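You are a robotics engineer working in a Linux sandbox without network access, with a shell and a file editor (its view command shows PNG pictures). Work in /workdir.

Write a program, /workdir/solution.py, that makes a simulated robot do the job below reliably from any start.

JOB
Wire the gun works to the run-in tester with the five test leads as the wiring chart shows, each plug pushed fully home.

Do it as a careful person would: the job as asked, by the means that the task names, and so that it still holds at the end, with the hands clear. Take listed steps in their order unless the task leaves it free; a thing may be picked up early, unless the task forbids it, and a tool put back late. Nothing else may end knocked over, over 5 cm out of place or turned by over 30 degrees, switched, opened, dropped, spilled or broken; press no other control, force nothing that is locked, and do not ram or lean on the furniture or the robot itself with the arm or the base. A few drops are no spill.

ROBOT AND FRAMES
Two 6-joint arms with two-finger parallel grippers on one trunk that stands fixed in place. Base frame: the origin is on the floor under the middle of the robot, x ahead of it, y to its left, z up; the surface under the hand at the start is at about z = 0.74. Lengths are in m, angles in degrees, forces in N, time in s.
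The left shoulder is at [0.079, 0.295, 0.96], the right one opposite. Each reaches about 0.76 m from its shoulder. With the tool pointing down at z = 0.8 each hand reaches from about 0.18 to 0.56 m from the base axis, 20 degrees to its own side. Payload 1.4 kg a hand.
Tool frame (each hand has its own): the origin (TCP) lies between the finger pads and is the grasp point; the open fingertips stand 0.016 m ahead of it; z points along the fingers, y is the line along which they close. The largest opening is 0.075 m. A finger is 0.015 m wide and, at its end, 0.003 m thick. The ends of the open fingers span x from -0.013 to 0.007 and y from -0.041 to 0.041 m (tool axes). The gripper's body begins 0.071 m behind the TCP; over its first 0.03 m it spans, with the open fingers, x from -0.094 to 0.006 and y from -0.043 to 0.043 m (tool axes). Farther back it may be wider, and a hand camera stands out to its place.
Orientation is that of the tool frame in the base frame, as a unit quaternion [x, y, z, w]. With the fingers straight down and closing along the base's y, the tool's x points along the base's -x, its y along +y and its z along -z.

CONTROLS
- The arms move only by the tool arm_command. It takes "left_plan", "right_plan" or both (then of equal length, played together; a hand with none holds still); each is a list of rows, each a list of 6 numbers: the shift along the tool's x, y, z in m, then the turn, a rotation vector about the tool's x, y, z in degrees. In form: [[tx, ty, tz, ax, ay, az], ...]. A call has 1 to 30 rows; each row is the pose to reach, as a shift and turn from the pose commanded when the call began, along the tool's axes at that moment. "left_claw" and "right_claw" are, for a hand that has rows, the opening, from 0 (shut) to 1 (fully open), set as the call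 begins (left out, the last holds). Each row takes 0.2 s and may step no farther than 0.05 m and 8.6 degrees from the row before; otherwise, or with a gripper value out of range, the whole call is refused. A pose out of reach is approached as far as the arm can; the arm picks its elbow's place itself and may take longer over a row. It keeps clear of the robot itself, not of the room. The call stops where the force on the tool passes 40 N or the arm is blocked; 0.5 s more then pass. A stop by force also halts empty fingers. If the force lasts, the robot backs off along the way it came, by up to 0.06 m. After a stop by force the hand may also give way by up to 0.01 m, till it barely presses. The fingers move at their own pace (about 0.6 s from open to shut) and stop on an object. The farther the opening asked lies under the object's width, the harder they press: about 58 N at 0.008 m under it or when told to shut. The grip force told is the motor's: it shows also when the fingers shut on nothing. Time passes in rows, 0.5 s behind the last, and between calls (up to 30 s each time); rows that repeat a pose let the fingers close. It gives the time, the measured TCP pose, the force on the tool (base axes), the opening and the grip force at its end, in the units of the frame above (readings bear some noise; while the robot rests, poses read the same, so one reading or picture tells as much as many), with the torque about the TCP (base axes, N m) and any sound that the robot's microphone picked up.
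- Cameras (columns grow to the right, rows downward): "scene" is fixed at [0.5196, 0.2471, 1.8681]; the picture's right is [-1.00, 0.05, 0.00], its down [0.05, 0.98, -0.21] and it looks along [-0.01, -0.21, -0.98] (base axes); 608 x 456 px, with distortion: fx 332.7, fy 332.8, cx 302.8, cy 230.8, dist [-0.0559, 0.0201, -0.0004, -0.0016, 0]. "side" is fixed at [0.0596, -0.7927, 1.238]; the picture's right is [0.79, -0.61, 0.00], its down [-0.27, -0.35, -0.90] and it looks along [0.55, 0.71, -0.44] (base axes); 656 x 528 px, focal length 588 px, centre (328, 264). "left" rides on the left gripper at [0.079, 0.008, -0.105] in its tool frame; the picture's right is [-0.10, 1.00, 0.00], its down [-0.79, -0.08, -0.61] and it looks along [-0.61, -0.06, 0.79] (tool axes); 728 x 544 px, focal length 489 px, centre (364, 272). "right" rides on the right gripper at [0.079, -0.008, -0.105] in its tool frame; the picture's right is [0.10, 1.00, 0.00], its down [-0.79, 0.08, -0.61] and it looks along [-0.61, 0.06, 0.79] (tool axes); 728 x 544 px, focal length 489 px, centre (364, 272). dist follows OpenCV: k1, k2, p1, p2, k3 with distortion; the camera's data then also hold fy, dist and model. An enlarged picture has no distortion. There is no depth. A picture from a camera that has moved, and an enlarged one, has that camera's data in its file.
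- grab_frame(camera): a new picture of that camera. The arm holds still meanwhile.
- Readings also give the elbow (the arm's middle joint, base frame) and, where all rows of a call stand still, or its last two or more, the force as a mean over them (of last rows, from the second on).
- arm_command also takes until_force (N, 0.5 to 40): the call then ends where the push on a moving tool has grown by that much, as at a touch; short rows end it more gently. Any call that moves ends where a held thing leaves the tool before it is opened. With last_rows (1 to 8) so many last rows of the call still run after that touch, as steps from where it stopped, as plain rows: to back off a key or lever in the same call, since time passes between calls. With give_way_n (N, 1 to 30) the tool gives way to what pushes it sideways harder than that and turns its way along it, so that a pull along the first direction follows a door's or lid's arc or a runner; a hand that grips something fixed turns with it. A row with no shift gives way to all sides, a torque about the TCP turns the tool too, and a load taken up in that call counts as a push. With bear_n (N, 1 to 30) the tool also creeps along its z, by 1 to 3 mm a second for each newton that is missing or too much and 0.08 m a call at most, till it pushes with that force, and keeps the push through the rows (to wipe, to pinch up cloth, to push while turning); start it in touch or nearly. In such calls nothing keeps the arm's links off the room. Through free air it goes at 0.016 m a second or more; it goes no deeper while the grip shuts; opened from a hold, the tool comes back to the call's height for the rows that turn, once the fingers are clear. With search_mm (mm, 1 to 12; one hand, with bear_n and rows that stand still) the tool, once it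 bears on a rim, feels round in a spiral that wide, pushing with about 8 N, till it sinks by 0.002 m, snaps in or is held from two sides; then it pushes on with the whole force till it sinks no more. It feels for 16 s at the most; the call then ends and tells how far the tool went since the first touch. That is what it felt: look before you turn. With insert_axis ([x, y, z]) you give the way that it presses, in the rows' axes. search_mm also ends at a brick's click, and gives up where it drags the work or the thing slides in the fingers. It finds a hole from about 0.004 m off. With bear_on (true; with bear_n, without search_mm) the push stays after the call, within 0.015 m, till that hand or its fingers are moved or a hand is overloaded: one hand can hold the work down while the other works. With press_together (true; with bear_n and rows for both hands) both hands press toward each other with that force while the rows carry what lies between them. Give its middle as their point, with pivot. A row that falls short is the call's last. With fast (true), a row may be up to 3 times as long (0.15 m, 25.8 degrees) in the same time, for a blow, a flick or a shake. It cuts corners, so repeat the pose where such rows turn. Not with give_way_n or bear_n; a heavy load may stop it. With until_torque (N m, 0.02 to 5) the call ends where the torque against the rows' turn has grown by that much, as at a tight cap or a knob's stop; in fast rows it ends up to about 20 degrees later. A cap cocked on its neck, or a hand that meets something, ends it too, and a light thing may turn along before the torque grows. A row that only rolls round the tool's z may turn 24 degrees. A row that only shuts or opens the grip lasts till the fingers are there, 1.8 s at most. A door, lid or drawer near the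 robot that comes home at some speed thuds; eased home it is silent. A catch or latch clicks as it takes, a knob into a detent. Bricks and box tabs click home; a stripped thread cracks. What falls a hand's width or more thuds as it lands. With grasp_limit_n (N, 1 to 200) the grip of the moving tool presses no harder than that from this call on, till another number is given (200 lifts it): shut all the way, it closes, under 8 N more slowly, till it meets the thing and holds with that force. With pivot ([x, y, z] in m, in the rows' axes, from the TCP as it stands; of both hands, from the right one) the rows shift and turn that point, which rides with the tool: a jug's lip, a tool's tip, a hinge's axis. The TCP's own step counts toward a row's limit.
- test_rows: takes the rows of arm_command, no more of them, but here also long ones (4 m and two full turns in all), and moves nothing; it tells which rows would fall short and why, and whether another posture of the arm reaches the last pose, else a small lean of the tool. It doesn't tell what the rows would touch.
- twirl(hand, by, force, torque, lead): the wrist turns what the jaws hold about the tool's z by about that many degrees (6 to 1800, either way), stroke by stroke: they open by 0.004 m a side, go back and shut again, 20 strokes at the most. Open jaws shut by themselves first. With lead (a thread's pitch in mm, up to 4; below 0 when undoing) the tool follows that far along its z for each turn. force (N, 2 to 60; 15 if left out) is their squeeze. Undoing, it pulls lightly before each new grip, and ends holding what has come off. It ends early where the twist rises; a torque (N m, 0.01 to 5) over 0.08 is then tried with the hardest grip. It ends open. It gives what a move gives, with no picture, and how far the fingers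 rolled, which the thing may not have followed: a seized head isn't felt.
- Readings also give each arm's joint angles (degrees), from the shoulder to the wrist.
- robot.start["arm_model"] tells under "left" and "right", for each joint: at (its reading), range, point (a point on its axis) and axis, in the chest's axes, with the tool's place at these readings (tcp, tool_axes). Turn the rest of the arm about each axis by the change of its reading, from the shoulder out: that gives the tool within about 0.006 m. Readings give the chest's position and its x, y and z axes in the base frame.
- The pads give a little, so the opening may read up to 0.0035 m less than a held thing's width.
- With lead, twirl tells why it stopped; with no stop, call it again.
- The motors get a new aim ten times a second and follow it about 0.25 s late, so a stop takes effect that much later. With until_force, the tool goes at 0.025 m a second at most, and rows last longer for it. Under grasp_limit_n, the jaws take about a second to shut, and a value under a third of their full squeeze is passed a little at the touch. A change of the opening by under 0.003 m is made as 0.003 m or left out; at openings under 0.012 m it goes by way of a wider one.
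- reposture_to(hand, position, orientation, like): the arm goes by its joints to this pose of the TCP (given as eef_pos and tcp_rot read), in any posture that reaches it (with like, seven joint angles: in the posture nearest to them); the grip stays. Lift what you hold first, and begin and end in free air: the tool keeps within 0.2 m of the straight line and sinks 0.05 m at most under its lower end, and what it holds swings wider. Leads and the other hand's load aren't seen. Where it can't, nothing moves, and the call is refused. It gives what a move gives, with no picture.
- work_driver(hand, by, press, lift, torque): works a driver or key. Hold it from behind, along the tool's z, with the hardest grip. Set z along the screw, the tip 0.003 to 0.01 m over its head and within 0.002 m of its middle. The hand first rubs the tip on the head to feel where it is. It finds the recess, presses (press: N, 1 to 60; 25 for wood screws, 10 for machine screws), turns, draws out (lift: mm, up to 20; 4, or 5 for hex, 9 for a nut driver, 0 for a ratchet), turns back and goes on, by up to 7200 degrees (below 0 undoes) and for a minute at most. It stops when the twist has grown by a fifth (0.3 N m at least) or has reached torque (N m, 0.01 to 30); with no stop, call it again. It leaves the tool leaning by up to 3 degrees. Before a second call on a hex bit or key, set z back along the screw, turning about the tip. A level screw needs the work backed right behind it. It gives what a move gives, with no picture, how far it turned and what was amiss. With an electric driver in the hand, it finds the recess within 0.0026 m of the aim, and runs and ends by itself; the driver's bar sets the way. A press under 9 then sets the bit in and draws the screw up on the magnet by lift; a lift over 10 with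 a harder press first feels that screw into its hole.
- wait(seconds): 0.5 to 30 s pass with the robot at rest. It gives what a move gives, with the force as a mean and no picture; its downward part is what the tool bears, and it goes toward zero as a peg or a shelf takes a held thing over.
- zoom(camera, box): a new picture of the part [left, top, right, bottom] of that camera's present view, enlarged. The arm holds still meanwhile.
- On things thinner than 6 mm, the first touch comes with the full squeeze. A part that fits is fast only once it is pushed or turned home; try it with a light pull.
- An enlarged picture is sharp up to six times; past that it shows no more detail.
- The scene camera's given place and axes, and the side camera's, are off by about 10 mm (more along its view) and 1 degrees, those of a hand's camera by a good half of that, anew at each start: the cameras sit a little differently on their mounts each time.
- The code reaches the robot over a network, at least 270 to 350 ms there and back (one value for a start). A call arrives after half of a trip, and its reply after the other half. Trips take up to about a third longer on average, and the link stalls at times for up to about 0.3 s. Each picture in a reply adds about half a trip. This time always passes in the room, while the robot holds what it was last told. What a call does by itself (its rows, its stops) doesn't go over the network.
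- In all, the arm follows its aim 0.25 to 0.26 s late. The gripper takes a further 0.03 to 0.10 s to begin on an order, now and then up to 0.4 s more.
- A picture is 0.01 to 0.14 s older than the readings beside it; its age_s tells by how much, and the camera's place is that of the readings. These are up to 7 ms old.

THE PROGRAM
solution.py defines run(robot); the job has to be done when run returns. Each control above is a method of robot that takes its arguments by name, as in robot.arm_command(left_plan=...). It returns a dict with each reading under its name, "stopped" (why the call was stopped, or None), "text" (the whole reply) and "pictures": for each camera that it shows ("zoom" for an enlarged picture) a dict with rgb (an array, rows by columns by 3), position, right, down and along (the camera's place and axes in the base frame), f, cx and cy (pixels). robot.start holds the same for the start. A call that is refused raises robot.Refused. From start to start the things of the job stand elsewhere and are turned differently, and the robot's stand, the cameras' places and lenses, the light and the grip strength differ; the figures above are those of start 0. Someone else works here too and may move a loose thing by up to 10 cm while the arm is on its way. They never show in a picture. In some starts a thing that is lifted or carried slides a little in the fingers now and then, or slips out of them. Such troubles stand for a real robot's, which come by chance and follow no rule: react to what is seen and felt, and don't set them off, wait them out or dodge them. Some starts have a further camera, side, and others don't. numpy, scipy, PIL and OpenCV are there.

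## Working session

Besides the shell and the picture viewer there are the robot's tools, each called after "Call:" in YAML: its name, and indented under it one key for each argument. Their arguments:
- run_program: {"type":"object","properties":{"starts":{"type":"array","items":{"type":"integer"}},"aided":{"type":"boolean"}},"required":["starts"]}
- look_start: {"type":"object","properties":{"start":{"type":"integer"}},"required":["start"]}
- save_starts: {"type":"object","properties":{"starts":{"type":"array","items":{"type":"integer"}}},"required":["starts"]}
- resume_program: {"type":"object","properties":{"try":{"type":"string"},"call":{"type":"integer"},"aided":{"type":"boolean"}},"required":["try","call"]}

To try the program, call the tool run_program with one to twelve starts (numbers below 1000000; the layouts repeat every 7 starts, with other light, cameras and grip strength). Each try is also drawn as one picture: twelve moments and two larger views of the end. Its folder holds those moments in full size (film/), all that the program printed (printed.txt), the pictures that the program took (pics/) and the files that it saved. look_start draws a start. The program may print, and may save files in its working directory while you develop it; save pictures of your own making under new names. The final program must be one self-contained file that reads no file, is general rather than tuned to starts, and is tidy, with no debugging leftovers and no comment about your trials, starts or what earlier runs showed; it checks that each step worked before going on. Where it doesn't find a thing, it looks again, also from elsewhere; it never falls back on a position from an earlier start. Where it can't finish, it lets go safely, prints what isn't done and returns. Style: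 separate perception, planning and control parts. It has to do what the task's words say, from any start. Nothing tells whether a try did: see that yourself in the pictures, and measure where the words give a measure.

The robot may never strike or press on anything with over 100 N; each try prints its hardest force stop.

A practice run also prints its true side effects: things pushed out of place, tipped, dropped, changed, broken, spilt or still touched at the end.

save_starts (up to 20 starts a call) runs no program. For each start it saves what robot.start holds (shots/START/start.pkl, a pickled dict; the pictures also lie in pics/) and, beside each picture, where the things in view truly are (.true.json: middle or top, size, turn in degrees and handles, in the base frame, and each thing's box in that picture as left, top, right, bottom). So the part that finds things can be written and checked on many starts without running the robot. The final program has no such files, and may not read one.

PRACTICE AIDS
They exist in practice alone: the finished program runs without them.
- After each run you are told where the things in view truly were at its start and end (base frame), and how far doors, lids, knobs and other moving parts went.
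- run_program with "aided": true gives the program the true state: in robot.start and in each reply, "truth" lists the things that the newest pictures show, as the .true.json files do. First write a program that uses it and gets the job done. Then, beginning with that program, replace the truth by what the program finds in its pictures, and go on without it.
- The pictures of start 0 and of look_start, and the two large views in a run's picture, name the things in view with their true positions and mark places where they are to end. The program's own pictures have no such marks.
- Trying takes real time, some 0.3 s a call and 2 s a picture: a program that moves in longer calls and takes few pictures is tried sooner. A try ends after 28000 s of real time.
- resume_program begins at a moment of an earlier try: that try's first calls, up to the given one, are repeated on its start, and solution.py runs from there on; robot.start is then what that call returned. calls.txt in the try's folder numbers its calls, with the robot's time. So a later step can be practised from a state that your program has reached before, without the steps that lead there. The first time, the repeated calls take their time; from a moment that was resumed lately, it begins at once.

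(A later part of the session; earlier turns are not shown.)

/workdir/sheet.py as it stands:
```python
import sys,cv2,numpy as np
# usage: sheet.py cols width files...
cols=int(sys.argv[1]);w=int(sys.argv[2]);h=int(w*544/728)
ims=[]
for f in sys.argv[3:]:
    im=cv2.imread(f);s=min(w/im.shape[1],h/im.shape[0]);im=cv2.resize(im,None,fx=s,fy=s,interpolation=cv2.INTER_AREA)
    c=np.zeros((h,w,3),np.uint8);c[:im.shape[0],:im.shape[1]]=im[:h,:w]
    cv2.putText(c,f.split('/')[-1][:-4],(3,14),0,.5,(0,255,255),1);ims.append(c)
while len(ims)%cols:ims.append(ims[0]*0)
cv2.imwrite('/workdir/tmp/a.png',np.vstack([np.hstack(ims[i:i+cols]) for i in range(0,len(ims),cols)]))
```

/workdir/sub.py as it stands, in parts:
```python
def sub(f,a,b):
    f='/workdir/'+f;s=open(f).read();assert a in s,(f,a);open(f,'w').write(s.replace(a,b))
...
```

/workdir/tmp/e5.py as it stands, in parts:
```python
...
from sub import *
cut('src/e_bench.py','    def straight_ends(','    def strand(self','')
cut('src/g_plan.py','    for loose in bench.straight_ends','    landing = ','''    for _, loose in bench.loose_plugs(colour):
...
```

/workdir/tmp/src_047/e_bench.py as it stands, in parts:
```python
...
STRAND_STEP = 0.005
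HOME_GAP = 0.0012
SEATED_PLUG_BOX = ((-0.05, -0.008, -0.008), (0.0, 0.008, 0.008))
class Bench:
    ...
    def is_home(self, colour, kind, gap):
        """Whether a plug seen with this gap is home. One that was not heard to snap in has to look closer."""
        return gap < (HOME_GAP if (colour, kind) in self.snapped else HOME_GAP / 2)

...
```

View /workdir/tmp/a.png

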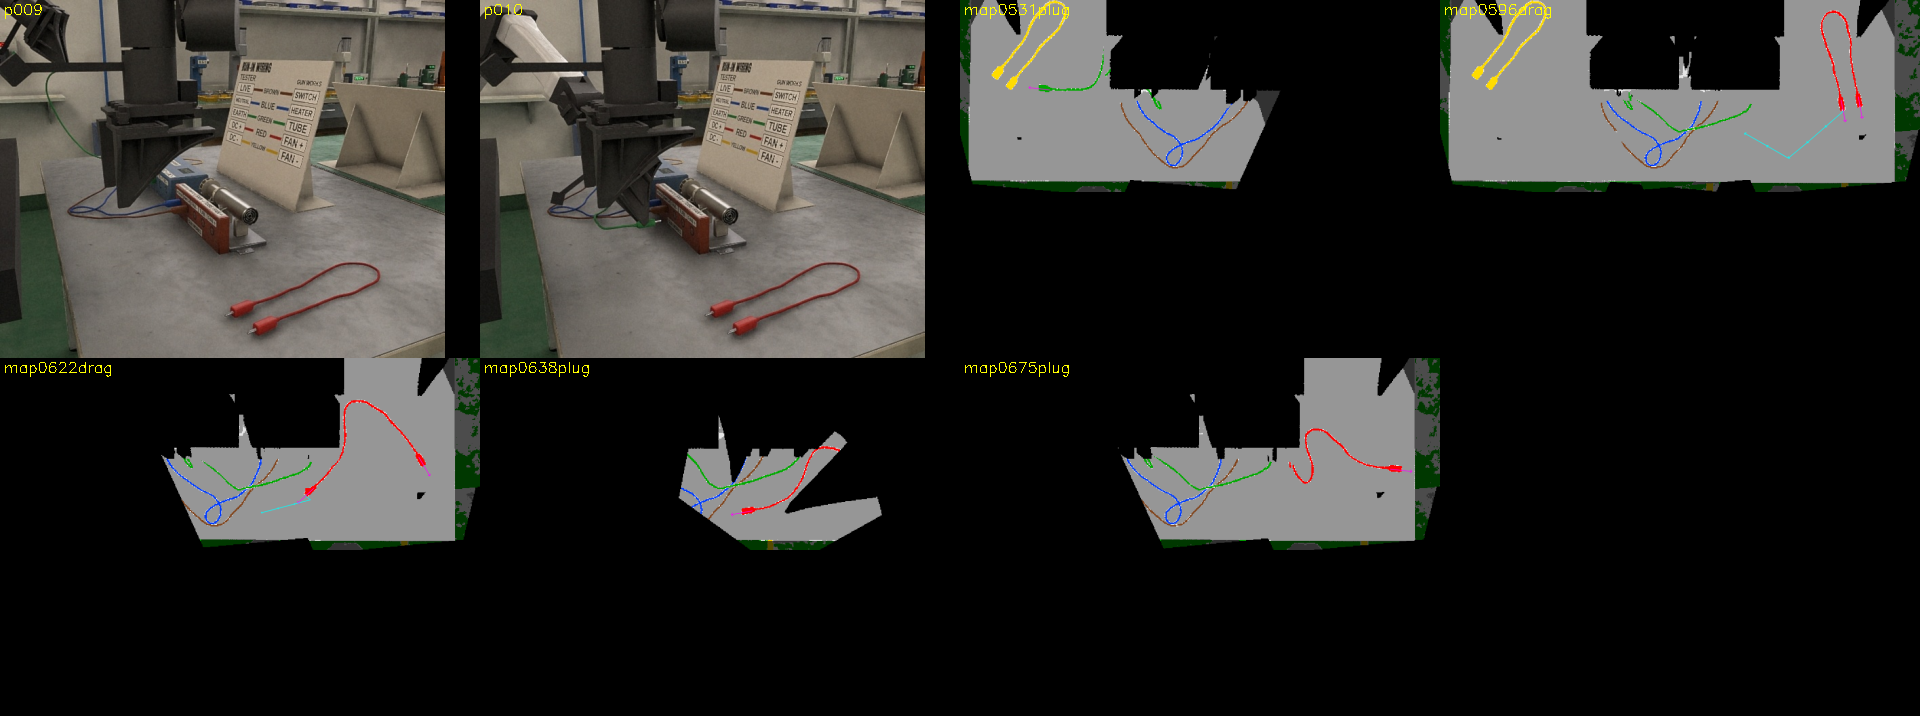

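```bash
cd /workdir; cat zooms.py; export OMP_NUM_THREADS=1; python zooms.py runs/049_start165 0.45 0.125 0.776
```

```text
"""list the enlarged pictures of a clean run that look at a point"""
import sys,json,glob,os,numpy as np
run=sys.argv[1];pt=np.array(list(map(float,sys.argv[2:5])))
for f in sorted(glob.glob(run+'/pics/*zoom*.json'),key=lambda f:int(os.path.basename(f).split('_')[0])):
    d=json.load(open(f));r=pt-np.array(d['position']);z=r@d['along']
    u=d['cx']+d['f']*(r@d['right'])/z;v=d['cy']+d['f']*(r@d['down'])/z
    if z>0 and abs(u-364)<150 and abs(v-272)<150: print(f[:-5]+'.png',end=' ')
```

View /workdir/tmp/a.png

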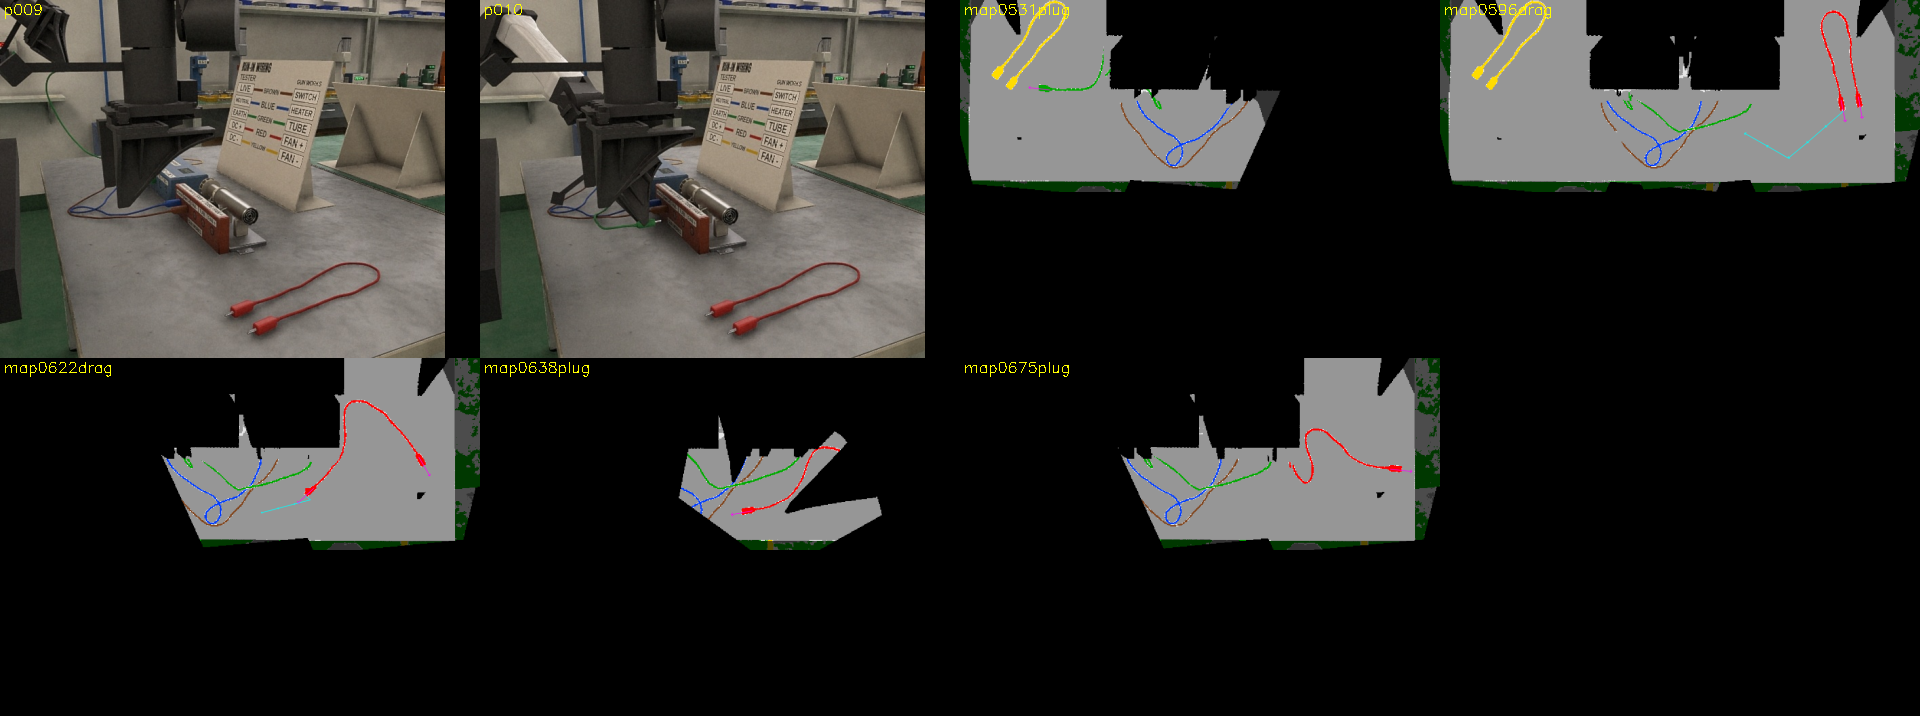

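```bash
cd /workdir; R=runs/049_start165; grep -n "picture" $R/log.txt | sed -n '1,6p;15,24p' | tr '\n' ' '; ls $R/p0*.jpg | tail -3; python sheet.py 3 640 $R/p003.jpg $R/p004.jpg $R/p019.jpg $R/p020.jpg $R/p021.jpg $(ls $R/p0*.jpg | tail -3| head -1)
```

```text
2:  c523 picture 0 4:  c525 picture 1 6:  c527 picture 2 8:  c529 picture 3 10:  c531 picture 4 14:  c533 picture 5 71:  c566 picture 14 73:  c567 picture 15 80:  c571 picture 16 82:  c572 picture 17 85:  c574 picture 18 87:  c575 picture 19 90:  c577 picture 20 92:  c579 picture 21 94:  c581 picture 22 96:  c583 picture 23 runs/049_start165/p065.jpg
runs/049_start165/p066.jpg
runs/049_start165/p067.jpg
```

View /workdir/tmp/a.png

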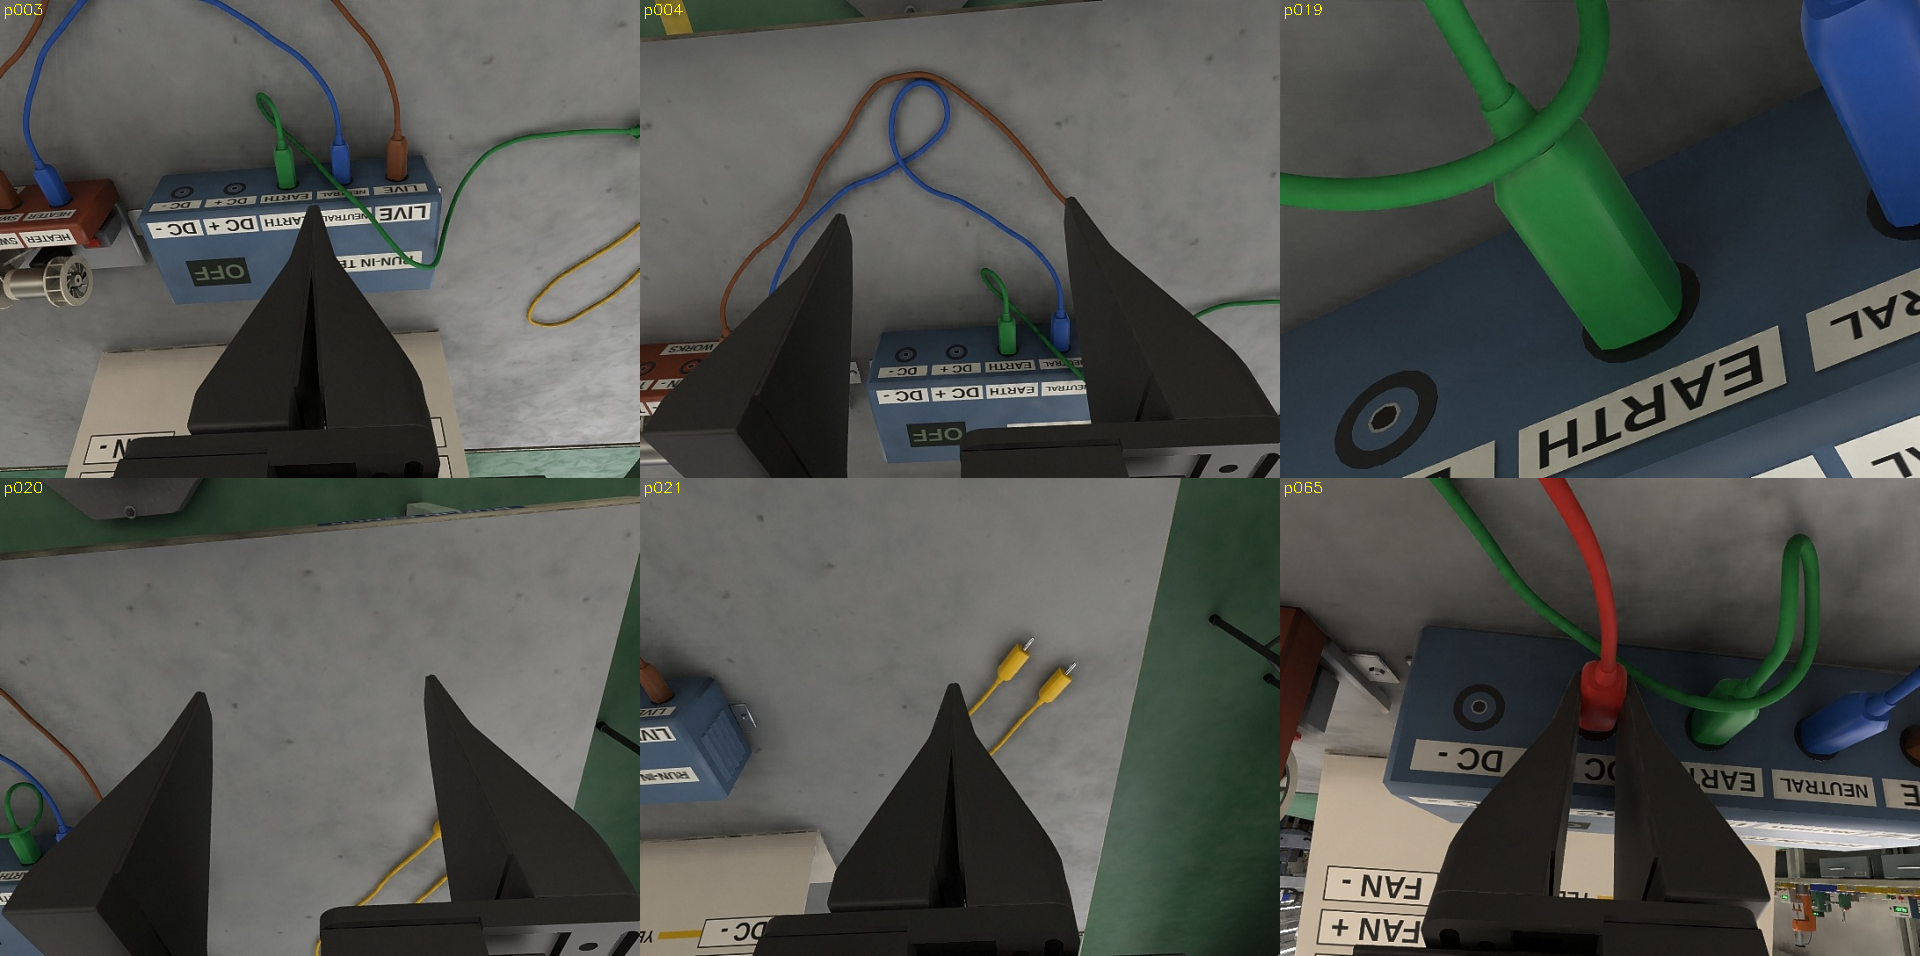

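```bash
cd /workdir; for f in runs/040_start*/log.txt runs/039_start*/log.txt; do grep "> gap" $f | tail -10 | sed -E 's/.*\[ *([-0-9.]+).*/\1/' | tr '\n' ' '; echo; done; grep "> gap" runs/049_start165/log.txt; grep -n "def plug_gap" -A22 src/c_plugs.py
```

```text
0. 0.2 0.3 -0.4 0. -0.8 -0. 0.3 0.3 0.1 
0.2 0.4 0. 0.2 -1. 0.1 -1.5 0.2 0.3 0. 
0. 0.2 -0.1 -0.6 -0. -0.5 0.2 0.1 0.3 -0.3 
0.1 0.1 0.7 -0.7 0.1 -0.7 0.1 0. 0.1 0.1 
0. 0. 0. -0.5 -0.1 -0.8 -0.1 0.2 0.3 0.1 
0. -0.1 0.2 -0.6 0. -0.4 -0. 0.1 0.2 0.2 
0. 0.1 0.4 -0. 0. -0.5 0.1 0.3 0.3 0.2 
0. 0.1 0.3 -0.3 0. -0.7 -0.1 0.1 0.4 0.1 
0. 0.1 -0.1 0.2 -0. -0.7 0. 0.2 0.2 0.1 
0.1 0. 0.3 -0.5 -0.1 -0.4 -0.1 -0. 0.1 0.2 
-0.1 0.1 0.3 -0.6 -0. -0.8 -0.1 0.2 0.4 0.1 
0.2 0.1 0.3 -0.4 -0.2 -0.8 0.2 0.2 0.2 0.1 

0. 0.1 0.3 -0.8 0.1 -0.6 -0.3 0.1 0.3 -0. 
0.3 0. 0.1 -0.7 0.1 -0.7 -0.2 -0.1 0.2 0.1 
-0. 0.1 0.1 -0.4 0.1 -0.2 -0.1 0.1 0.3 0.2 
0.4 0.3 0.1 0.2 -0.3 -0.3 -1.4 -0.5 -0.2 -0.1 
0.1 -0.3 -1.5 0.3 0.1 -0.8 0. 0.3 0.2 0.1 
-0.1 0.1 0.3 0.1 -0.7 -0.8 0.3 0.2 0.2 0.3 
-0. 0.2 0.2 -0.4 -0.2 -0.7 -0.1 0.2 0.2 0.1 
0.1 0.1 0. 0.1 0.2 0.1 -0.7 -0.3 0.2 0. 

0.6 0.1 -0. -0.6 0. -0.3 -0.1 0.1 0.1 0.2 
0. 0. 0.2 -0.5 -0.1 -0.3 -0.2 0.1 0.3 0.1 
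    > gap 0 0.87 0.8 [  1.2  -0.1  -0.5 -25.2   0.4   0.2]
    > gap 0 0.83 0.86 [-0.1  0.1 -0.1 -1.  -0.1  0.2]
    > gap 0 0.93 0.89 [ 0.9  0.  -0.3 -0.2  0.2  0.1]
    > gap 0 0.92 0.87 [ 0.5  0.  -0.3  0.  -0.7  0.3]
118:def plug_gap(view, colour, socket):
119-    """How far a plug stands out from a socket; None where the view shows no plug there."""
120-    evidence, fits = plug_evidence(view, colour), []
121-    for roll in range(-45, 45, 15):
122-        plugs = [rolled(socket @ pose(-gap * X), roll) for gap in np.arange(0, 0.012, 0.002)]
123-        rough = max(plugs, key=lambda plug: plug_match(view, evidence, plug))
124-        fits.append(fit_plug([view], colour, rough, (0.003, 0.0003, 0.0003, 0.2, 0.02, 0.02)))
125-    plug, share = max(fits, key=lambda fit: fit[1])
126-    note("gap", 0, round(share, 2), round(plug_match(view, evidence, plug), 2), pose_error(inverse(socket) @ plug, np.eye(4)))
127-    return -(inverse(socket) @ plug)[0, 3] if share > 0.3 and plug_match(view, evidence, plug) > 0.2 else None
128-
129-
130-def lead_across(view, socket, colours):
131-    """The one of these leads that a close view shows lying against the panel round a socket, if any."""
132-    radius, angle = np.meshgrid(np.linspace(0.009, 0.017, 17), np.radians(np.arange(0, 360, 3)))
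133-    pixels = view.project(np.dstack([0 * radius - 0.002, radius * np.cos(angle), radius * np.sin(angle)]), socket)
134-    rgb = np.nan_to_num(sample(cv2.GaussianBlur(view.rgb, (0, 0), 1.5), pixels))
135-    tint = rgb / (rgb.sum(2, keepdims=True) + 10)
136-    unpainted = np.linalg.norm(tint - np.median(tint, axis=(0, 1)), axis=2) > 0.07
137-    shares = {colour: (unpainted & (sample(np.float32(lead_mask(view, colour)), pixels) > 0.5)).mean()
138-              for colour in colours}
139-    return max(shares, key=shares.get) if max(shares.values()) > 0.04 else None
140-
```

```bash
cd /workdir; export OMP_NUM_THREADS=1; python - <<'E'
from sub import *
sub('src/e_bench.py','HOME_GAP = 0.0012','HOME_GAP = 0.001')
sub('src/e_bench.py','gap < (HOME_GAP if (colour, kind) in self.snapped else HOME_GAP / 2)','gap < HOME_GAP * (1.0 if (colour, kind) in self.snapped else 0.6)')
E
./build.sh; cat final.sh; ./final.sh solution.py; python -m py_compile solution.py && echo ok; awk 'length>120' solution.py; grep -n "note(" solution.py; wc -l solution.py; python -m pyflakes solution.py 2>&1 | head; cp solution.py tmp/solution_050.py; diff tmp/solution_044.py solution.py | grep -c '^[<>]'
```

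```text
#!/bin/bash
# builds the self-contained program into $1
cd /workdir; ./build.sh
python - "$1" <<'PY'
import re,sys
s=open('core.py').read()
s=s.replace('def note(*words):\n    pass\n\n\n','')
s=re.sub(r'(?m)^ +note\(.*\n','',s)
s=re.sub(r'\n{4,}','\n\n\n',s)
s=re.sub(r'\n+(# ={20,}\n# [A-Z][^\n]*\n)',lambda m:'\n\n\n'+m[1] if not m[1].split('\n')[1].startswith('# =') else m[0],s)
open(sys.argv[1],'w').write(s)
PY
ok
1461:        self.note(start)
1469:    def note(self, reply):
1503:            self.note(reply)
2377 solution.py
python3.13: No module named pyflakes
174
```

Call:
run_program:
  starts: [173,174,175,176,177,178,179,180,181,182,183,186]

```text
start 173: the program ran to its end; ended at 2287 s after 1277 calls; force stops 0; side effects: ri red lead a on the floor; ri red lead b on the floor; picture: runs/050_start173/film.png
truly, at the start (base frame, m): brown test lead middle [0.557, -0.385, 0.743]; brown plug middle [0.406, -0.357, 0.747], turned 65.0 degrees; brown plug middle [0.421, -0.313, 0.747], turned 83.0 degrees; blue test lead middle [0.538, 0.199, 0.773]; blue plug middle [0.413, 0.241, 0.747], turned 74.0 degrees; blue plug middle [0.435, 0.284, 0.747], turned -42.0 degrees; green test lead middle [0.638, 0.323, 0.743]; green plug middle [0.484, 0.333, 0.747], turned 24.0 degrees; green plug middle [0.495, 0.38, 0.747], turned 28.0 degrees; red test lead middle [0.604, -0.435, 0.743]; red plug middle [0.459, -0.489, 0.747], turned 170.0 degrees; red plug middle [0.451, -0.443, 0.747], turned -6.0 degrees; yellow test lead middle [0.522, 0.546, 0.743]; yellow plug middle [0.377, 0.493, 0.747], turned 11.0 degrees; yellow plug middle [0.368, 0.54, 0.747], turned -51.0 degrees
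truly, at the end (base frame, m): brown test lead middle [0.348, 0.056, 0.771]; brown plug middle [0.467, 0.213, 0.776], turned -90.0 degrees; brown plug middle [0.467, -0.111, 0.776], turned 42.0 degrees; blue test lead middle [0.379, 0.079, 0.767]; blue plug middle [0.467, 0.169, 0.776], turned -28.0 degrees; blue plug middle [0.467, -0.067, 0.776], turned -76.0 degrees; green test lead middle [0.388, -0.038, 0.769]; green plug middle [0.467, -0.199, 0.776], turned 90.0 degrees; green plug middle [0.467, 0.125, 0.776], turned -85.0 degrees; red test lead middle [0.152, 0.491, 0.007]; red plug middle [0.064, 0.441, 0.008], turned -86.0 degrees; red plug middle [0.261, 0.368, 0.007], turned 54.0 degrees; yellow test lead middle [0.368, -0.061, 0.753]; yellow plug middle [0.467, 0.037, 0.776], turned -74.0 degrees; yellow plug middle [0.467, -0.155, 0.776], turned -90.0 degrees
Trying again, as the brown plug has tipped in the fingers.
Trying again, as the brown plug is no longer where it was.
Trying again, as the brown plug cannot be made out.
Trying again, as the brown plug is no longer where it was.
Trying again, as the brown plug is no longer where it was.
Left for later, as the brown lead would not go into the tester.
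Trying again, as the green lead is no longer where it was.
Trying again, as the green lead is no longer where it was.
Left for later, as no plug of the red lead can be taken.
Left for later, as no plug of the red lead can be taken.
Left for later, as no plug of the red lead can be taken.
Left for later, as no plug of the red lead can be taken.
Left for later, as no plug of the red lead can be taken.
Left for later, as no plug of the red lead can be taken.
Not done: the red lead is not plugged fully home in the gun works.
Not done: the red lead is not plugged fully home in the tester.

start 174: the program ran to its end; ended at 1681 s after 899 calls; force stops 0; side effects: none; picture: runs/050_start174/film.png
truly, at the start (base frame, m): brown test lead middle [0.644, -0.363, 0.743]; brown plug middle [0.49, -0.355, 0.747], turned 46.0 degrees; brown plug middle [0.5, -0.308, 0.747], turned 166.0 degrees; blue test lead middle [0.517, 0.29, 0.743]; blue plug middle [0.419, 0.177, 0.747], turned -52.0 degrees; blue plug middle [0.42, 0.225, 0.747], turned -1.0 degrees; green test lead middle [0.553, 0.428, 0.743]; green plug middle [0.435, 0.329, 0.747], turned 36.0 degrees; green plug middle [0.409, 0.37, 0.747], turned -156.0 degrees; red test lead middle [0.513, -0.281, 0.773]; red plug middle [0.381, -0.337, 0.747], turned 53.0 degrees; red plug middle [0.375, -0.29, 0.747], turned 70.0 degrees; yellow test lead middle [0.544, 0.536, 0.743]; yellow plug middle [0.398, 0.483, 0.747], turned -152.0 degrees; yellow plug middle [0.39, 0.531, 0.747], turned -32.0 degrees; wiring chart middle [0.678, 0.004, 0.907], turned -95.0 degrees
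truly, at the end (base frame, m): brown test lead middle [0.349, 0.067, 0.756]; brown plug middle [0.467, 0.213, 0.776], turned -76.0 degrees; brown plug middle [0.467, -0.111, 0.776], turned -70.0 degrees; blue test lead middle [0.362, 0.039, 0.752]; blue plug middle [0.467, -0.067, 0.776], turned -67.0 degrees; blue plug middle [0.467, 0.169, 0.776], turned -50.0 degrees; green test lead middle [0.383, 0.008, 0.764]; green plug middle [0.467, 0.125, 0.776], turned -38.0 degrees; green plug middle [0.467, -0.199, 0.776], turned -90.0 degrees; red test lead middle [0.339, -0.084, 0.762]; red plug middle [0.467, 0.081, 0.776], turned -50.0 degrees; red plug middle [0.467, -0.243, 0.776], turned -6.0 degrees; yellow test lead middle [0.338, -0.057, 0.758]; yellow plug middle [0.467, -0.155, 0.776], turned -93.0 degrees; yellow plug middle [0.467, 0.037, 0.776], turned -75.0 degrees

start 175: the program ran to its end; ended at 2128 s after 1154 calls; force stops 0; side effects: none; picture: runs/050_start175/film.png
truly, at the start (base frame, m): brown test lead middle [0.541, -0.326, 0.743]; brown plug middle [0.388, -0.349, 0.747], turned 36.0 degrees; brown plug middle [0.388, -0.301, 0.747], turned 40.0 degrees; blue test lead middle [0.532, 0.314, 0.749]; blue plug middle [0.389, 0.269, 0.747], turned 49.0 degrees; blue plug middle [0.378, 0.316, 0.747], turned 11.0 degrees; green test lead middle [0.619, 0.291, 0.743]; green plug middle [0.465, 0.284, 0.747], turned 59.0 degrees; green plug middle [0.471, 0.332, 0.747], turned 52.0 degrees; red test lead middle [0.546, -0.43, 0.743]; red plug middle [0.392, -0.435, 0.747], turned -27.0 degrees; red plug middle [0.398, -0.388, 0.747], turned -69.0 degrees; yellow test lead middle [0.63, 0.448, 0.743]; yellow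 plug middle [0.48, 0.416, 0.747], turned 3.0 degrees; yellow plug middle [0.477, 0.464, 0.747], turned -59.0 degrees; wiring chart middle [0.692, 0.004, 0.907], turned -89.0 degrees
truly, at the end (base frame, m): brown test lead middle [0.34, 0.041, 0.756]; brown plug middle [0.467, 0.213, 0.776], turned -46.0 degrees; brown plug middle [0.467, -0.111, 0.776], turned 74.0 degrees; blue test lead middle [0.342, 0.07, 0.756]; blue plug middle [0.467, 0.169, 0.776], turned -80.0 degrees; blue plug middle [0.467, -0.067, 0.776], turned -100.0 degrees; green test lead middle [0.405, -0.081, 0.772]; green plug middle [0.467, 0.125, 0.776], turned 86.0 degrees; green plug middle [0.467, -0.199, 0.776], turned 90.0 degrees; red test lead middle [0.383, -0.041, 0.765]; red plug middle [0.467, 0.081, 0.776], turned -65.0 degrees; red plug middle [0.466, -0.242, 0.776], turned 81.0 degrees; yellow test lead middle [0.364, -0.027, 0.757]; yellow plug middle [0.467, 0.037, 0.776], turned -55.0 degrees; yellow plug middle [0.467, -0.155, 0.776], turned -88.0 degrees
Trying again, as the green lead is no longer where it was.
Trying again, as the right hand is held back.
Trying again, as the left hand is held back.
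Trying again, as the green plug is no longer where it was.
Trying again, as the green plug cannot be made out.
Left for later, as the green lead would not go into the gun works.
Trying again, as the green lead would not follow.

start 176: the program ran to its end; ended at 1766 s after 957 calls; force stops 0; side effects: none; picture: runs/050_start176/film.png
truly, at the start (base frame, m): brown test lead middle [0.588, -0.315, 0.743]; brown plug middle [0.441, -0.362, 0.747], turned 45.0 degrees; brown plug middle [0.433, -0.315, 0.747], turned 49.0 degrees; blue test lead middle [0.534, 0.293, 0.743]; blue plug middle [0.43, 0.186, 0.747], turned -42.0 degrees; blue plug middle [0.429, 0.234, 0.747], turned -5.0 degrees; green test lead middle [0.581, 0.413, 0.743]; green plug middle [0.438, 0.356, 0.747], turned 50.0 degrees; green plug middle [0.427, 0.403, 0.747], turned 54.0 degrees; red test lead middle [0.526, -0.542, 0.743]; red plug middle [0.389, -0.473, 0.747], turned 33.0 degrees; red plug middle [0.417, -0.434, 0.747], turned -72.0 degrees; yellow test lead middle [0.522, 0.527, 0.743]; yellow plug middle [0.381, 0.464, 0.747], turned 15.0 degrees; yellow plug middle [0.368, 0.51, 0.747], turned -47.0 degrees
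truly, at the end (base frame, m): brown test lead middle [0.341, 0.052, 0.752]; brown plug middle [0.467, 0.213, 0.776], turned 90.0 degrees; brown plug middle [0.467, -0.111, 0.776], turned 0.0 degrees; blue test lead middle [0.417, 0.021, 0.754]; blue plug middle [0.467, -0.067, 0.776], turned -81.0 degrees; blue plug middle [0.467, 0.169, 0.776], turned -74.0 degrees; green test lead middle [0.377, -0.037, 0.761]; green plug middle [0.467, 0.125, 0.776], turned -77.0 degrees; green plug middle [0.467, -0.199, 0.776], turned -93.0 degrees; red test lead middle [0.339, -0.085, 0.754]; red plug middle [0.467, 0.081, 0.776], turned -64.0 degrees; red plug middle [0.467, -0.243, 0.776], turned 55.0 degrees; yellow test lead middle [0.362, -0.064, 0.756]; yellow plug middle [0.467, 0.037, 0.776], turned -77.0 degrees; yellow plug middle [0.467, -0.155, 0.776], turned -90.0 degrees
Trying again, as the brown lead would not follow.
Trying again, as the left hand is held back.
Trying again, as the green plug has moved out of reach.
Trying again, as the left hand is held back.

start 177: the program ran to its end; ended at 1640 s after 874 calls; force stops 0; side effects: none; picture: runs/050_start177/film.png
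truly, at the start (base frame, m): brown test lead middle [0.493, -0.415, 0.744]; brown plug middle [0.361, -0.371, 0.747], turned -52.0 degrees; brown plug middle [0.384, -0.329, 0.747], turned -39.0 degrees; blue test lead middle [0.566, 0.3, 0.743]; blue plug middle [0.406, 0.311, 0.747], turned 83.0 degrees; blue plug middle [0.43, 0.356, 0.747], turned -10.0 degrees; green test lead middle [0.678, 0.343, 0.743]; green plug middle [0.529, 0.302, 0.747], turned 20.0 degrees; green plug middle [0.524, 0.361, 0.747], turned 68.0 degrees; red test lead middle [0.688, -0.357, 0.743]; red plug middle [0.572, -0.459, 0.747], turned 65.0 degrees; red plug middle [0.547, -0.419, 0.747], turned -137.0 degrees; yellow test lead middle [0.536, 0.412, 0.743]; yellow plug middle [0.381, 0.441, 0.747], turned -57.0 degrees; yellow plug middle [0.408, 0.48, 0.747], turned -9.0 degrees
truly, at the end (base frame, m): brown test lead middle [0.364, 0.012, 0.751]; brown plug middle [0.467, 0.213, 0.776], turned 90.0 degrees; brown plug middle [0.467, -0.111, 0.776], turned 46.0 degrees; blue test lead middle [0.401, 0.111, 0.76]; blue plug middle [0.467, 0.169, 0.776], turned -82.0 degrees; blue plug middle [0.467, -0.067, 0.776], turned -74.0 degrees; green test lead middle [0.383, -0.046, 0.766]; green plug middle [0.467, -0.199, 0.776], turned -91.0 degrees; green plug middle [0.467, 0.125, 0.776], turned 89.0 degrees; red test lead middle [0.383, -0.085, 0.759]; red plug middle [0.467, 0.081, 0.776], turned -83.0 degrees; red plug middle [0.467, -0.243, 0.776], turned 86.0 degrees; yellow test lead middle [0.36, -0.07, 0.756]; yellow plug middle [0.467, 0.037, 0.776], turned -71.0 degrees; yellow plug middle [0.467, -0.155, 0.776], turned -90.0 degrees
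Trying again, as the red lead is no longer where it was.

start 178: the program ran to its end; ended at 1472 s after 769 calls; force stops 0; side effects: none; picture: runs/050_start178/film.png
truly, at the start (base frame, m): brown test lead middle [0.571, -0.322, 0.743]; brown plug middle [0.42, -0.353, 0.747], turned 39.0 degrees; brown plug middle [0.418, -0.305, 0.747], turned 43.0 degrees; blue test lead middle [0.571, 0.308, 0.743]; blue plug middle [0.418, 0.323, 0.747], turned 7.0 degrees; blue plug middle [0.43, 0.37, 0.747], turned 64.0 degrees; green test lead middle [0.68, 0.399, 0.744]; green plug middle [0.527, 0.371, 0.747], turned 114.0 degrees; green plug middle [0.528, 0.419, 0.747], turned 18.0 degrees; red test lead middle [0.656, -0.408, 0.743]; red plug middle [0.532, -0.5, 0.747], turned 7.0 degrees; red plug middle [0.51, -0.457, 0.747], turned -35.0 degrees; yellow test lead middle [0.616, 0.459, 0.743]; yellow plug middle [0.465, 0.484, 0.747], turned -25.0 degrees; yellow plug middle [0.478, 0.53, 0.747], turned -109.0 degrees; wiring chart middle [0.73, 0.002, 0.907], turned -93.0 degrees
truly, at the end (base frame, m): brown test lead middle [0.341, 0.049, 0.751]; brown plug middle [0.467, 0.213, 0.776], turned 89.0 degrees; brown plug middle [0.467, -0.111, 0.776], turned -24.0 degrees; blue test lead middle [0.326, 0.049, 0.752]; blue plug middle [0.467, 0.169, 0.776], turned -78.0 degrees; blue plug middle [0.467, -0.067, 0.776], turned -49.0 degrees; green test lead middle [0.338, -0.039, 0.755]; green plug middle [0.467, 0.125, 0.776], turned -78.0 degrees; green plug middle [0.467, -0.199, 0.776], turned -89.0 degrees; red test lead middle [0.375, -0.078, 0.763]; red plug middle [0.467, 0.081, 0.776], turned -81.0 degrees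; red plug middle [0.467, -0.243, 0.776], turned -83.0 degrees; yellow test lead middle [0.337, -0.058, 0.76]; yellow plug middle [0.467, -0.155, 0.776], turned -91.0 degrees; yellow plug middle [0.467, 0.037, 0.776], turned -70.0 degrees
Trying again, as the blue plug has tipped in the fingers.

start 179: the program ran to its end; ended at 1634 s after 889 calls; force stops 0; side effects: none; picture: runs/050_start179/film.png
truly, at the start (base frame, m): brown test lead middle [0.572, -0.324, 0.743]; brown plug middle [0.429, -0.337, 0.747], turned -23.0 degrees; brown plug middle [0.418, -0.29, 0.747], turned 113.0 degrees; blue test lead middle [0.535, 0.282, 0.744]; blue plug middle [0.379, 0.269, 0.747], turned -128.0 degrees; blue plug middle [0.401, 0.312, 0.747], turned -3.0 degrees; green test lead middle [0.557, 0.35, 0.743]; green plug middle [0.407, 0.385, 0.747], turned 26.0 degrees; green plug middle [0.425, 0.43, 0.747], turned 19.0 degrees; red test lead middle [0.587, -0.445, 0.743]; red plug middle [0.442, -0.499, 0.747], turned -9.0 degrees; red plug middle [0.433, -0.452, 0.747], turned -51.0 degrees; yellow test lead middle [0.622, 0.45, 0.743]; yellow plug middle [0.485, 0.521, 0.747], turned -36.0 degrees; yellow plug middle [0.513, 0.56, 0.747], turned -99.0 degrees
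truly, at the end (base frame, m): brown test lead middle [0.343, 0.061, 0.752]; brown plug middle [0.467, 0.213, 0.776], turned 89.0 degrees; brown plug middle [0.467, -0.111, 0.776], turned 9.0 degrees; blue test lead middle [0.349, 0.053, 0.753]; blue plug middle [0.467, -0.067, 0.776], turned -56.0 degrees; blue plug middle [0.467, 0.169, 0.776], turned -63.0 degrees; green test lead middle [0.425, 0.0, 0.765]; green plug middle [0.467, -0.199, 0.776], turned 90.0 degrees; green plug middle [0.467, 0.125, 0.776], turned 79.0 degrees; red test lead middle [0.377, -0.077, 0.766]; red plug middle [0.466, 0.08, 0.776], turned -97.0 degrees; red plug middle [0.467, -0.243, 0.776], turned -73.0 degrees; yellow test lead middle [0.404, -0.082, 0.759]; yellow plug middle [0.467, -0.155, 0.776], turned -92.0 degrees; yellow plug middle [0.467, 0.037, 0.776], turned -86.0 degrees

start 180: the program ran to its end; ended at 2624 s after 1426 calls; force stops 1, the hardest at 40 N; side effects: none; picture: runs/050_start180/film.png
truly, at the start (base frame, m): brown test lead middle [0.557, -0.385, 0.743]; brown plug middle [0.406, -0.357, 0.747], turned 65.0 degrees; brown plug middle [0.422, -0.313, 0.747], turned 83.0 degrees; blue test lead middle [0.538, 0.199, 0.773]; blue plug middle [0.413, 0.241, 0.747], turned 74.0 degrees; blue plug middle [0.435, 0.284, 0.747], turned -42.0 degrees; green test lead middle [0.638, 0.323, 0.743]; green plug middle [0.484, 0.333, 0.747], turned 24.0 degrees; green plug middle [0.495, 0.38, 0.747], turned 28.0 degrees; red test lead middle [0.604, -0.435, 0.743]; red plug middle [0.459, -0.489, 0.747], turned 170.0 degrees; red plug middle [0.451, -0.443, 0.747], turned -6.0 degrees; yellow test lead middle [0.522, 0.546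, 0.743]; yellow plug middle [0.377, 0.493, 0.747], turned 11.0 degrees; yellow plug middle [0.368, 0.54, 0.747], turned -51.0 degrees
truly, at the end (base frame, m): brown test lead middle [0.343, 0.039, 0.754]; brown plug middle [0.467, 0.213, 0.776], turned 89.0 degrees; brown plug middle [0.467, -0.111, 0.776], turned -57.0 degrees; blue test lead middle [0.376, 0.091, 0.76]; blue plug middle [0.467, 0.169, 0.776], turned -90.0 degrees; blue plug middle [0.467, -0.067, 0.776], turned -79.0 degrees; green test lead middle [0.339, -0.035, 0.756]; green plug middle [0.467, 0.125, 0.776], turned -69.0 degrees; green plug middle [0.467, -0.199, 0.776], turned -93.0 degrees; red test lead middle [0.343, -0.076, 0.76]; red plug middle [0.467, -0.243, 0.776], turned 144.0 degrees; red plug middle [0.467, 0.081, 0.776], turned 90.0 degrees; yellow test lead middle [0.366, -0.059, 0.757]; yellow plug middle [0.467, 0.037, 0.776], turned -76.0 degrees; yellow plug middle [0.467, -0.155, 0.776], turned -96.0 degrees
Trying again, as the red lead is no longer where it was.
Taking the red plug out of the tester, as the blue lead seems to be caught behind it.
Trying again, as the blue plug would not come out of the tester.
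Trying again, as the red plug has tipped in the fingers.
Trying again, as the blue plug cannot be made out.
Trying again, as the left hand is held back.
Trying again, as the blue plug cannot be made out.
Trying again, as the green plug has moved out of reach.
Trying again, as the yellow lead is no longer where it was.
Trying again, as the yellow plug is no longer where it was.
Trying again, as the yellow lead is no longer where it was.

start 181: the program ran to its end; ended at 1688 s after 909 calls; force stops 0; side effects: none; picture: runs/050_start181/film.png
truly, at the start (base frame, m): brown test lead middle [0.644, -0.363, 0.743]; brown plug middle [0.49, -0.355, 0.747], turned 46.0 degrees; brown plug middle [0.5, -0.308, 0.747], turned 166.0 degrees; blue test lead middle [0.517, 0.29, 0.743]; blue plug middle [0.419, 0.177, 0.747], turned -52.0 degrees; blue plug middle [0.42, 0.225, 0.747], turned -1.0 degrees; green test lead middle [0.553, 0.428, 0.743]; green plug middle [0.435, 0.329, 0.747], turned 36.0 degrees; green plug middle [0.409, 0.37, 0.747], turned -156.0 degrees; red test lead middle [0.513, -0.281, 0.773]; red plug middle [0.381, -0.337, 0.747], turned 53.0 degrees; red plug middle [0.375, -0.29, 0.747], turned 70.0 degrees; yellow test lead middle [0.544, 0.536, 0.743]; yellow plug middle [0.398, 0.483, 0.747], turned -152.0 degrees; yellow plug middle [0.39, 0.531, 0.747], turned -32.0 degrees; wiring chart middle [0.678, 0.004, 0.907], turned -95.0 degrees
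truly, at the end (base frame, m): brown test lead middle [0.364, 0.046, 0.757]; brown plug middle [0.467, -0.111, 0.776], turned -75.0 degrees; brown plug middle [0.467, 0.213, 0.776], turned 89.0 degrees; blue test lead middle [0.368, 0.042, 0.754]; blue plug middle [0.467, -0.067, 0.776], turned -79.0 degrees; blue plug middle [0.467, 0.169, 0.776], turned -51.0 degrees; green test lead middle [0.37, -0.043, 0.76]; green plug middle [0.467, 0.125, 0.776], turned -59.0 degrees; green plug middle [0.467, -0.199, 0.776], turned -90.0 degrees; red test lead middle [0.338, -0.081, 0.761]; red plug middle [0.467, 0.081, 0.776], turned -43.0 degrees; red plug middle [0.467, -0.243, 0.776], turned 4.0 degrees; yellow test lead middle [0.358, -0.061, 0.758]; yellow plug middle [0.467, 0.037, 0.776], turned -81.0 degrees; yellow plug middle [0.467, -0.155, 0.776], turned -94.0 degrees

start 182: the program ran to its end; ended at 2008 s after 1083 calls; force stops 0; side effects: none; picture: runs/050_start182/film.png
truly, at the start (base frame, m): brown test lead middle [0.541, -0.326, 0.743]; brown plug middle [0.388, -0.349, 0.747], turned 36.0 degrees; brown plug middle [0.388, -0.301, 0.747], turned 40.0 degrees; blue test lead middle [0.532, 0.314, 0.749]; blue plug middle [0.389, 0.269, 0.747], turned 49.0 degrees; blue plug middle [0.378, 0.316, 0.747], turned 11.0 degrees; green test lead middle [0.619, 0.291, 0.743]; green plug middle [0.465, 0.284, 0.747], turned 59.0 degrees; green plug middle [0.471, 0.332, 0.747], turned 52.0 degrees; red test lead middle [0.546, -0.43, 0.743]; red plug middle [0.392, -0.435, 0.747], turned -27.0 degrees; red plug middle [0.398, -0.388, 0.747], turned -69.0 degrees; yellow test lead middle [0.63, 0.448, 0.743]; yellow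 plug middle [0.48, 0.416, 0.747], turned 3.0 degrees; yellow plug middle [0.477, 0.464, 0.747], turned -59.0 degrees; wiring chart middle [0.692, 0.004, 0.907], turned -89.0 degrees
truly, at the end (base frame, m): brown test lead middle [0.339, 0.049, 0.756]; brown plug middle [0.467, 0.213, 0.776], turned 90.0 degrees; brown plug middle [0.467, -0.111, 0.776], turned 61.0 degrees; blue test lead middle [0.329, 0.062, 0.755]; blue plug middle [0.467, 0.169, 0.776], turned -75.0 degrees; blue plug middle [0.467, -0.067, 0.776], turned -72.0 degrees; green test lead middle [0.368, -0.035, 0.762]; green plug middle [0.467, -0.199, 0.776], turned -90.0 degrees; green plug middle [0.467, 0.125, 0.776], turned -33.0 degrees; red test lead middle [0.385, -0.077, 0.759]; red plug middle [0.467, 0.081, 0.776], turned -74.0 degrees; red plug middle [0.467, -0.243, 0.776], turned -71.0 degrees; yellow test lead middle [0.338, -0.059, 0.756]; yellow plug middle [0.467, -0.155, 0.776], turned -94.0 degrees; yellow plug middle [0.467, 0.037, 0.776], turned -68.0 degrees
Trying again, as the green lead is no longer where it was.
Trying again, as the green lead is no longer where it was.
Trying again, as the left hand is held back.
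Trying again, as the left hand is held back.
Trying again, as the left hand is held back.
Trying again, as the yellow lead is no longer where it was.

start 183: the program ran to its end; ended at 1844 s after 1027 calls; force stops 0; side effects: none; picture: runs/050_start183/film.png
truly, at the start (base frame, m): brown test lead middle [0.588, -0.315, 0.743]; brown plug middle [0.441, -0.362, 0.747], turned 45.0 degrees; brown plug middle [0.433, -0.315, 0.747], turned 49.0 degrees; blue test lead middle [0.534, 0.293, 0.743]; blue plug middle [0.43, 0.186, 0.747], turned -42.0 degrees; blue plug middle [0.429, 0.234, 0.747], turned -5.0 degrees; green test lead middle [0.581, 0.413, 0.743]; green plug middle [0.438, 0.356, 0.747], turned 50.0 degrees; green plug middle [0.427, 0.403, 0.747], turned 54.0 degrees; red test lead middle [0.526, -0.542, 0.743]; red plug middle [0.389, -0.473, 0.747], turned 33.0 degrees; red plug middle [0.417, -0.434, 0.747], turned -72.0 degrees; yellow test lead middle [0.522, 0.527, 0.743]; yellow plug middle [0.381, 0.464, 0.747], turned 15.0 degrees; yellow plug middle [0.368, 0.51, 0.747], turned -47.0 degrees
truly, at the end (base frame, m): brown test lead middle [0.34, 0.053, 0.753]; brown plug middle [0.467, 0.213, 0.776], turned 89.0 degrees; brown plug middle [0.467, -0.111, 0.776], turned 22.0 degrees; blue test lead middle [0.429, 0.085, 0.751]; blue plug middle [0.467, -0.067, 0.776], turned -120.0 degrees; blue plug middle [0.467, 0.169, 0.776], turned -97.0 degrees; green test lead middle [0.339, -0.035, 0.757]; green plug middle [0.467, 0.125, 0.776], turned -75.0 degrees; green plug middle [0.466, -0.199, 0.776], turned -93.0 degrees; red test lead middle [0.339, -0.085, 0.754]; red plug middle [0.467,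 0.081, 0.776], turned -44.0 degrees; red plug middle [0.467, -0.243, 0.776], turned -36.0 degrees; yellow test lead middle [0.338, -0.057, 0.756]; yellow plug middle [0.467, -0.155, 0.776], turned -90.0 degrees; yellow plug middle [0.467, 0.037, 0.776], turned -79.0 degrees
Trying again, as the red lead is no longer where it was.
Trying again, as the yellow lead is no longer where it was.
Trying again, as the left hand is held back.
Trying again, as the green lead is no longer where it was.

start 186: the program ran to its end; ended at 1555 s after 817 calls; force stops 0; side effects: none; picture: runs/050_start186/film.png
truly, at the start (base frame, m): brown test lead middle [0.572, -0.324, 0.743]; brown plug middle [0.429, -0.337, 0.747], turned -23.0 degrees; brown plug middle [0.418, -0.29, 0.747], turned 113.0 degrees; blue test lead middle [0.535, 0.282, 0.744]; blue plug middle [0.379, 0.269, 0.747], turned -128.0 degrees; blue plug middle [0.401, 0.312, 0.747], turned -3.0 degrees; green test lead middle [0.557, 0.35, 0.743]; green plug middle [0.407, 0.385, 0.747], turned 26.0 degrees; green plug middle [0.425, 0.43, 0.747], turned 19.0 degrees; red test lead middle [0.587, -0.445, 0.743]; red plug middle [0.442, -0.499, 0.747], turned -9.0 degrees; red plug middle [0.433, -0.452, 0.747], turned -51.0 degrees; yellow test lead middle [0.622, 0.45, 0.743]; yellow plug middle [0.485, 0.521, 0.747], turned -36.0 degrees; yellow plug middle [0.513, 0.56, 0.747], turned -99.0 degrees
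truly, at the end (base frame, m): brown test lead middle [0.342, 0.06, 0.752]; brown plug middle [0.467, 0.213, 0.776], turned 90.0 degrees; brown plug middle [0.467, -0.111, 0.776], turned 6.0 degrees; blue test lead middle [0.349, 0.053, 0.753]; blue plug middle [0.467, -0.067, 0.776], turned -82.0 degrees; blue plug middle [0.467, 0.169, 0.776], turned -65.0 degrees; green test lead middle [0.403, -0.002, 0.76]; green plug middle [0.467, -0.199, 0.776], turned 90.0 degrees; green plug middle [0.467, 0.125, 0.776], turned 74.0 degrees; red test lead middle [0.371, -0.077, 0.766]; red plug middle [0.467, 0.081, 0.776], turned -63.0 degrees; red plug middle [0.467, -0.243, 0.776], turned -70.0 degrees; yellow test lead middle [0.386, -0.072, 0.766]; yellow plug middle [0.467, -0.155, 0.776], turned -90.0 degrees; yellow plug middle [0.467, 0.037, 0.776], turned 15.0 degrees
```

```bash
cd /workdir; export OMP_NUM_THREADS=1; ls runs/050_start175; L(){ python zooms.py runs/050_start$1 $2 $3 0.776 | tr ' ' '\n' | grep . | tail -2; }; F="$(L 175 0.467 -0.243) $(L 179 0.467 0.081) $(L 183 0.467 -0.199) $(L 178 0.467 -0.243 | tail -1) $(L 178 0.467 0.081| tail -1) $(L 178 0.467 -0.199| tail -1)"; echo $F; python sheet.py 3 640 $F
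```

```text
calls.txt
film
film.png
pics
printed.txt
solution.py
runs/050_start175/pics/961_zoom.png runs/050_start175/pics/1199_zoom.png runs/050_start179/pics/719_zoom.png runs/050_start179/pics/943_zoom.png runs/050_start183/pics/1054_zoom.png runs/050_start183/pics/1067_zoom.png runs/050_start178/pics/808_zoom.png runs/050_start178/pics/821_zoom.png runs/050_start178/pics/805_zoom.png
```

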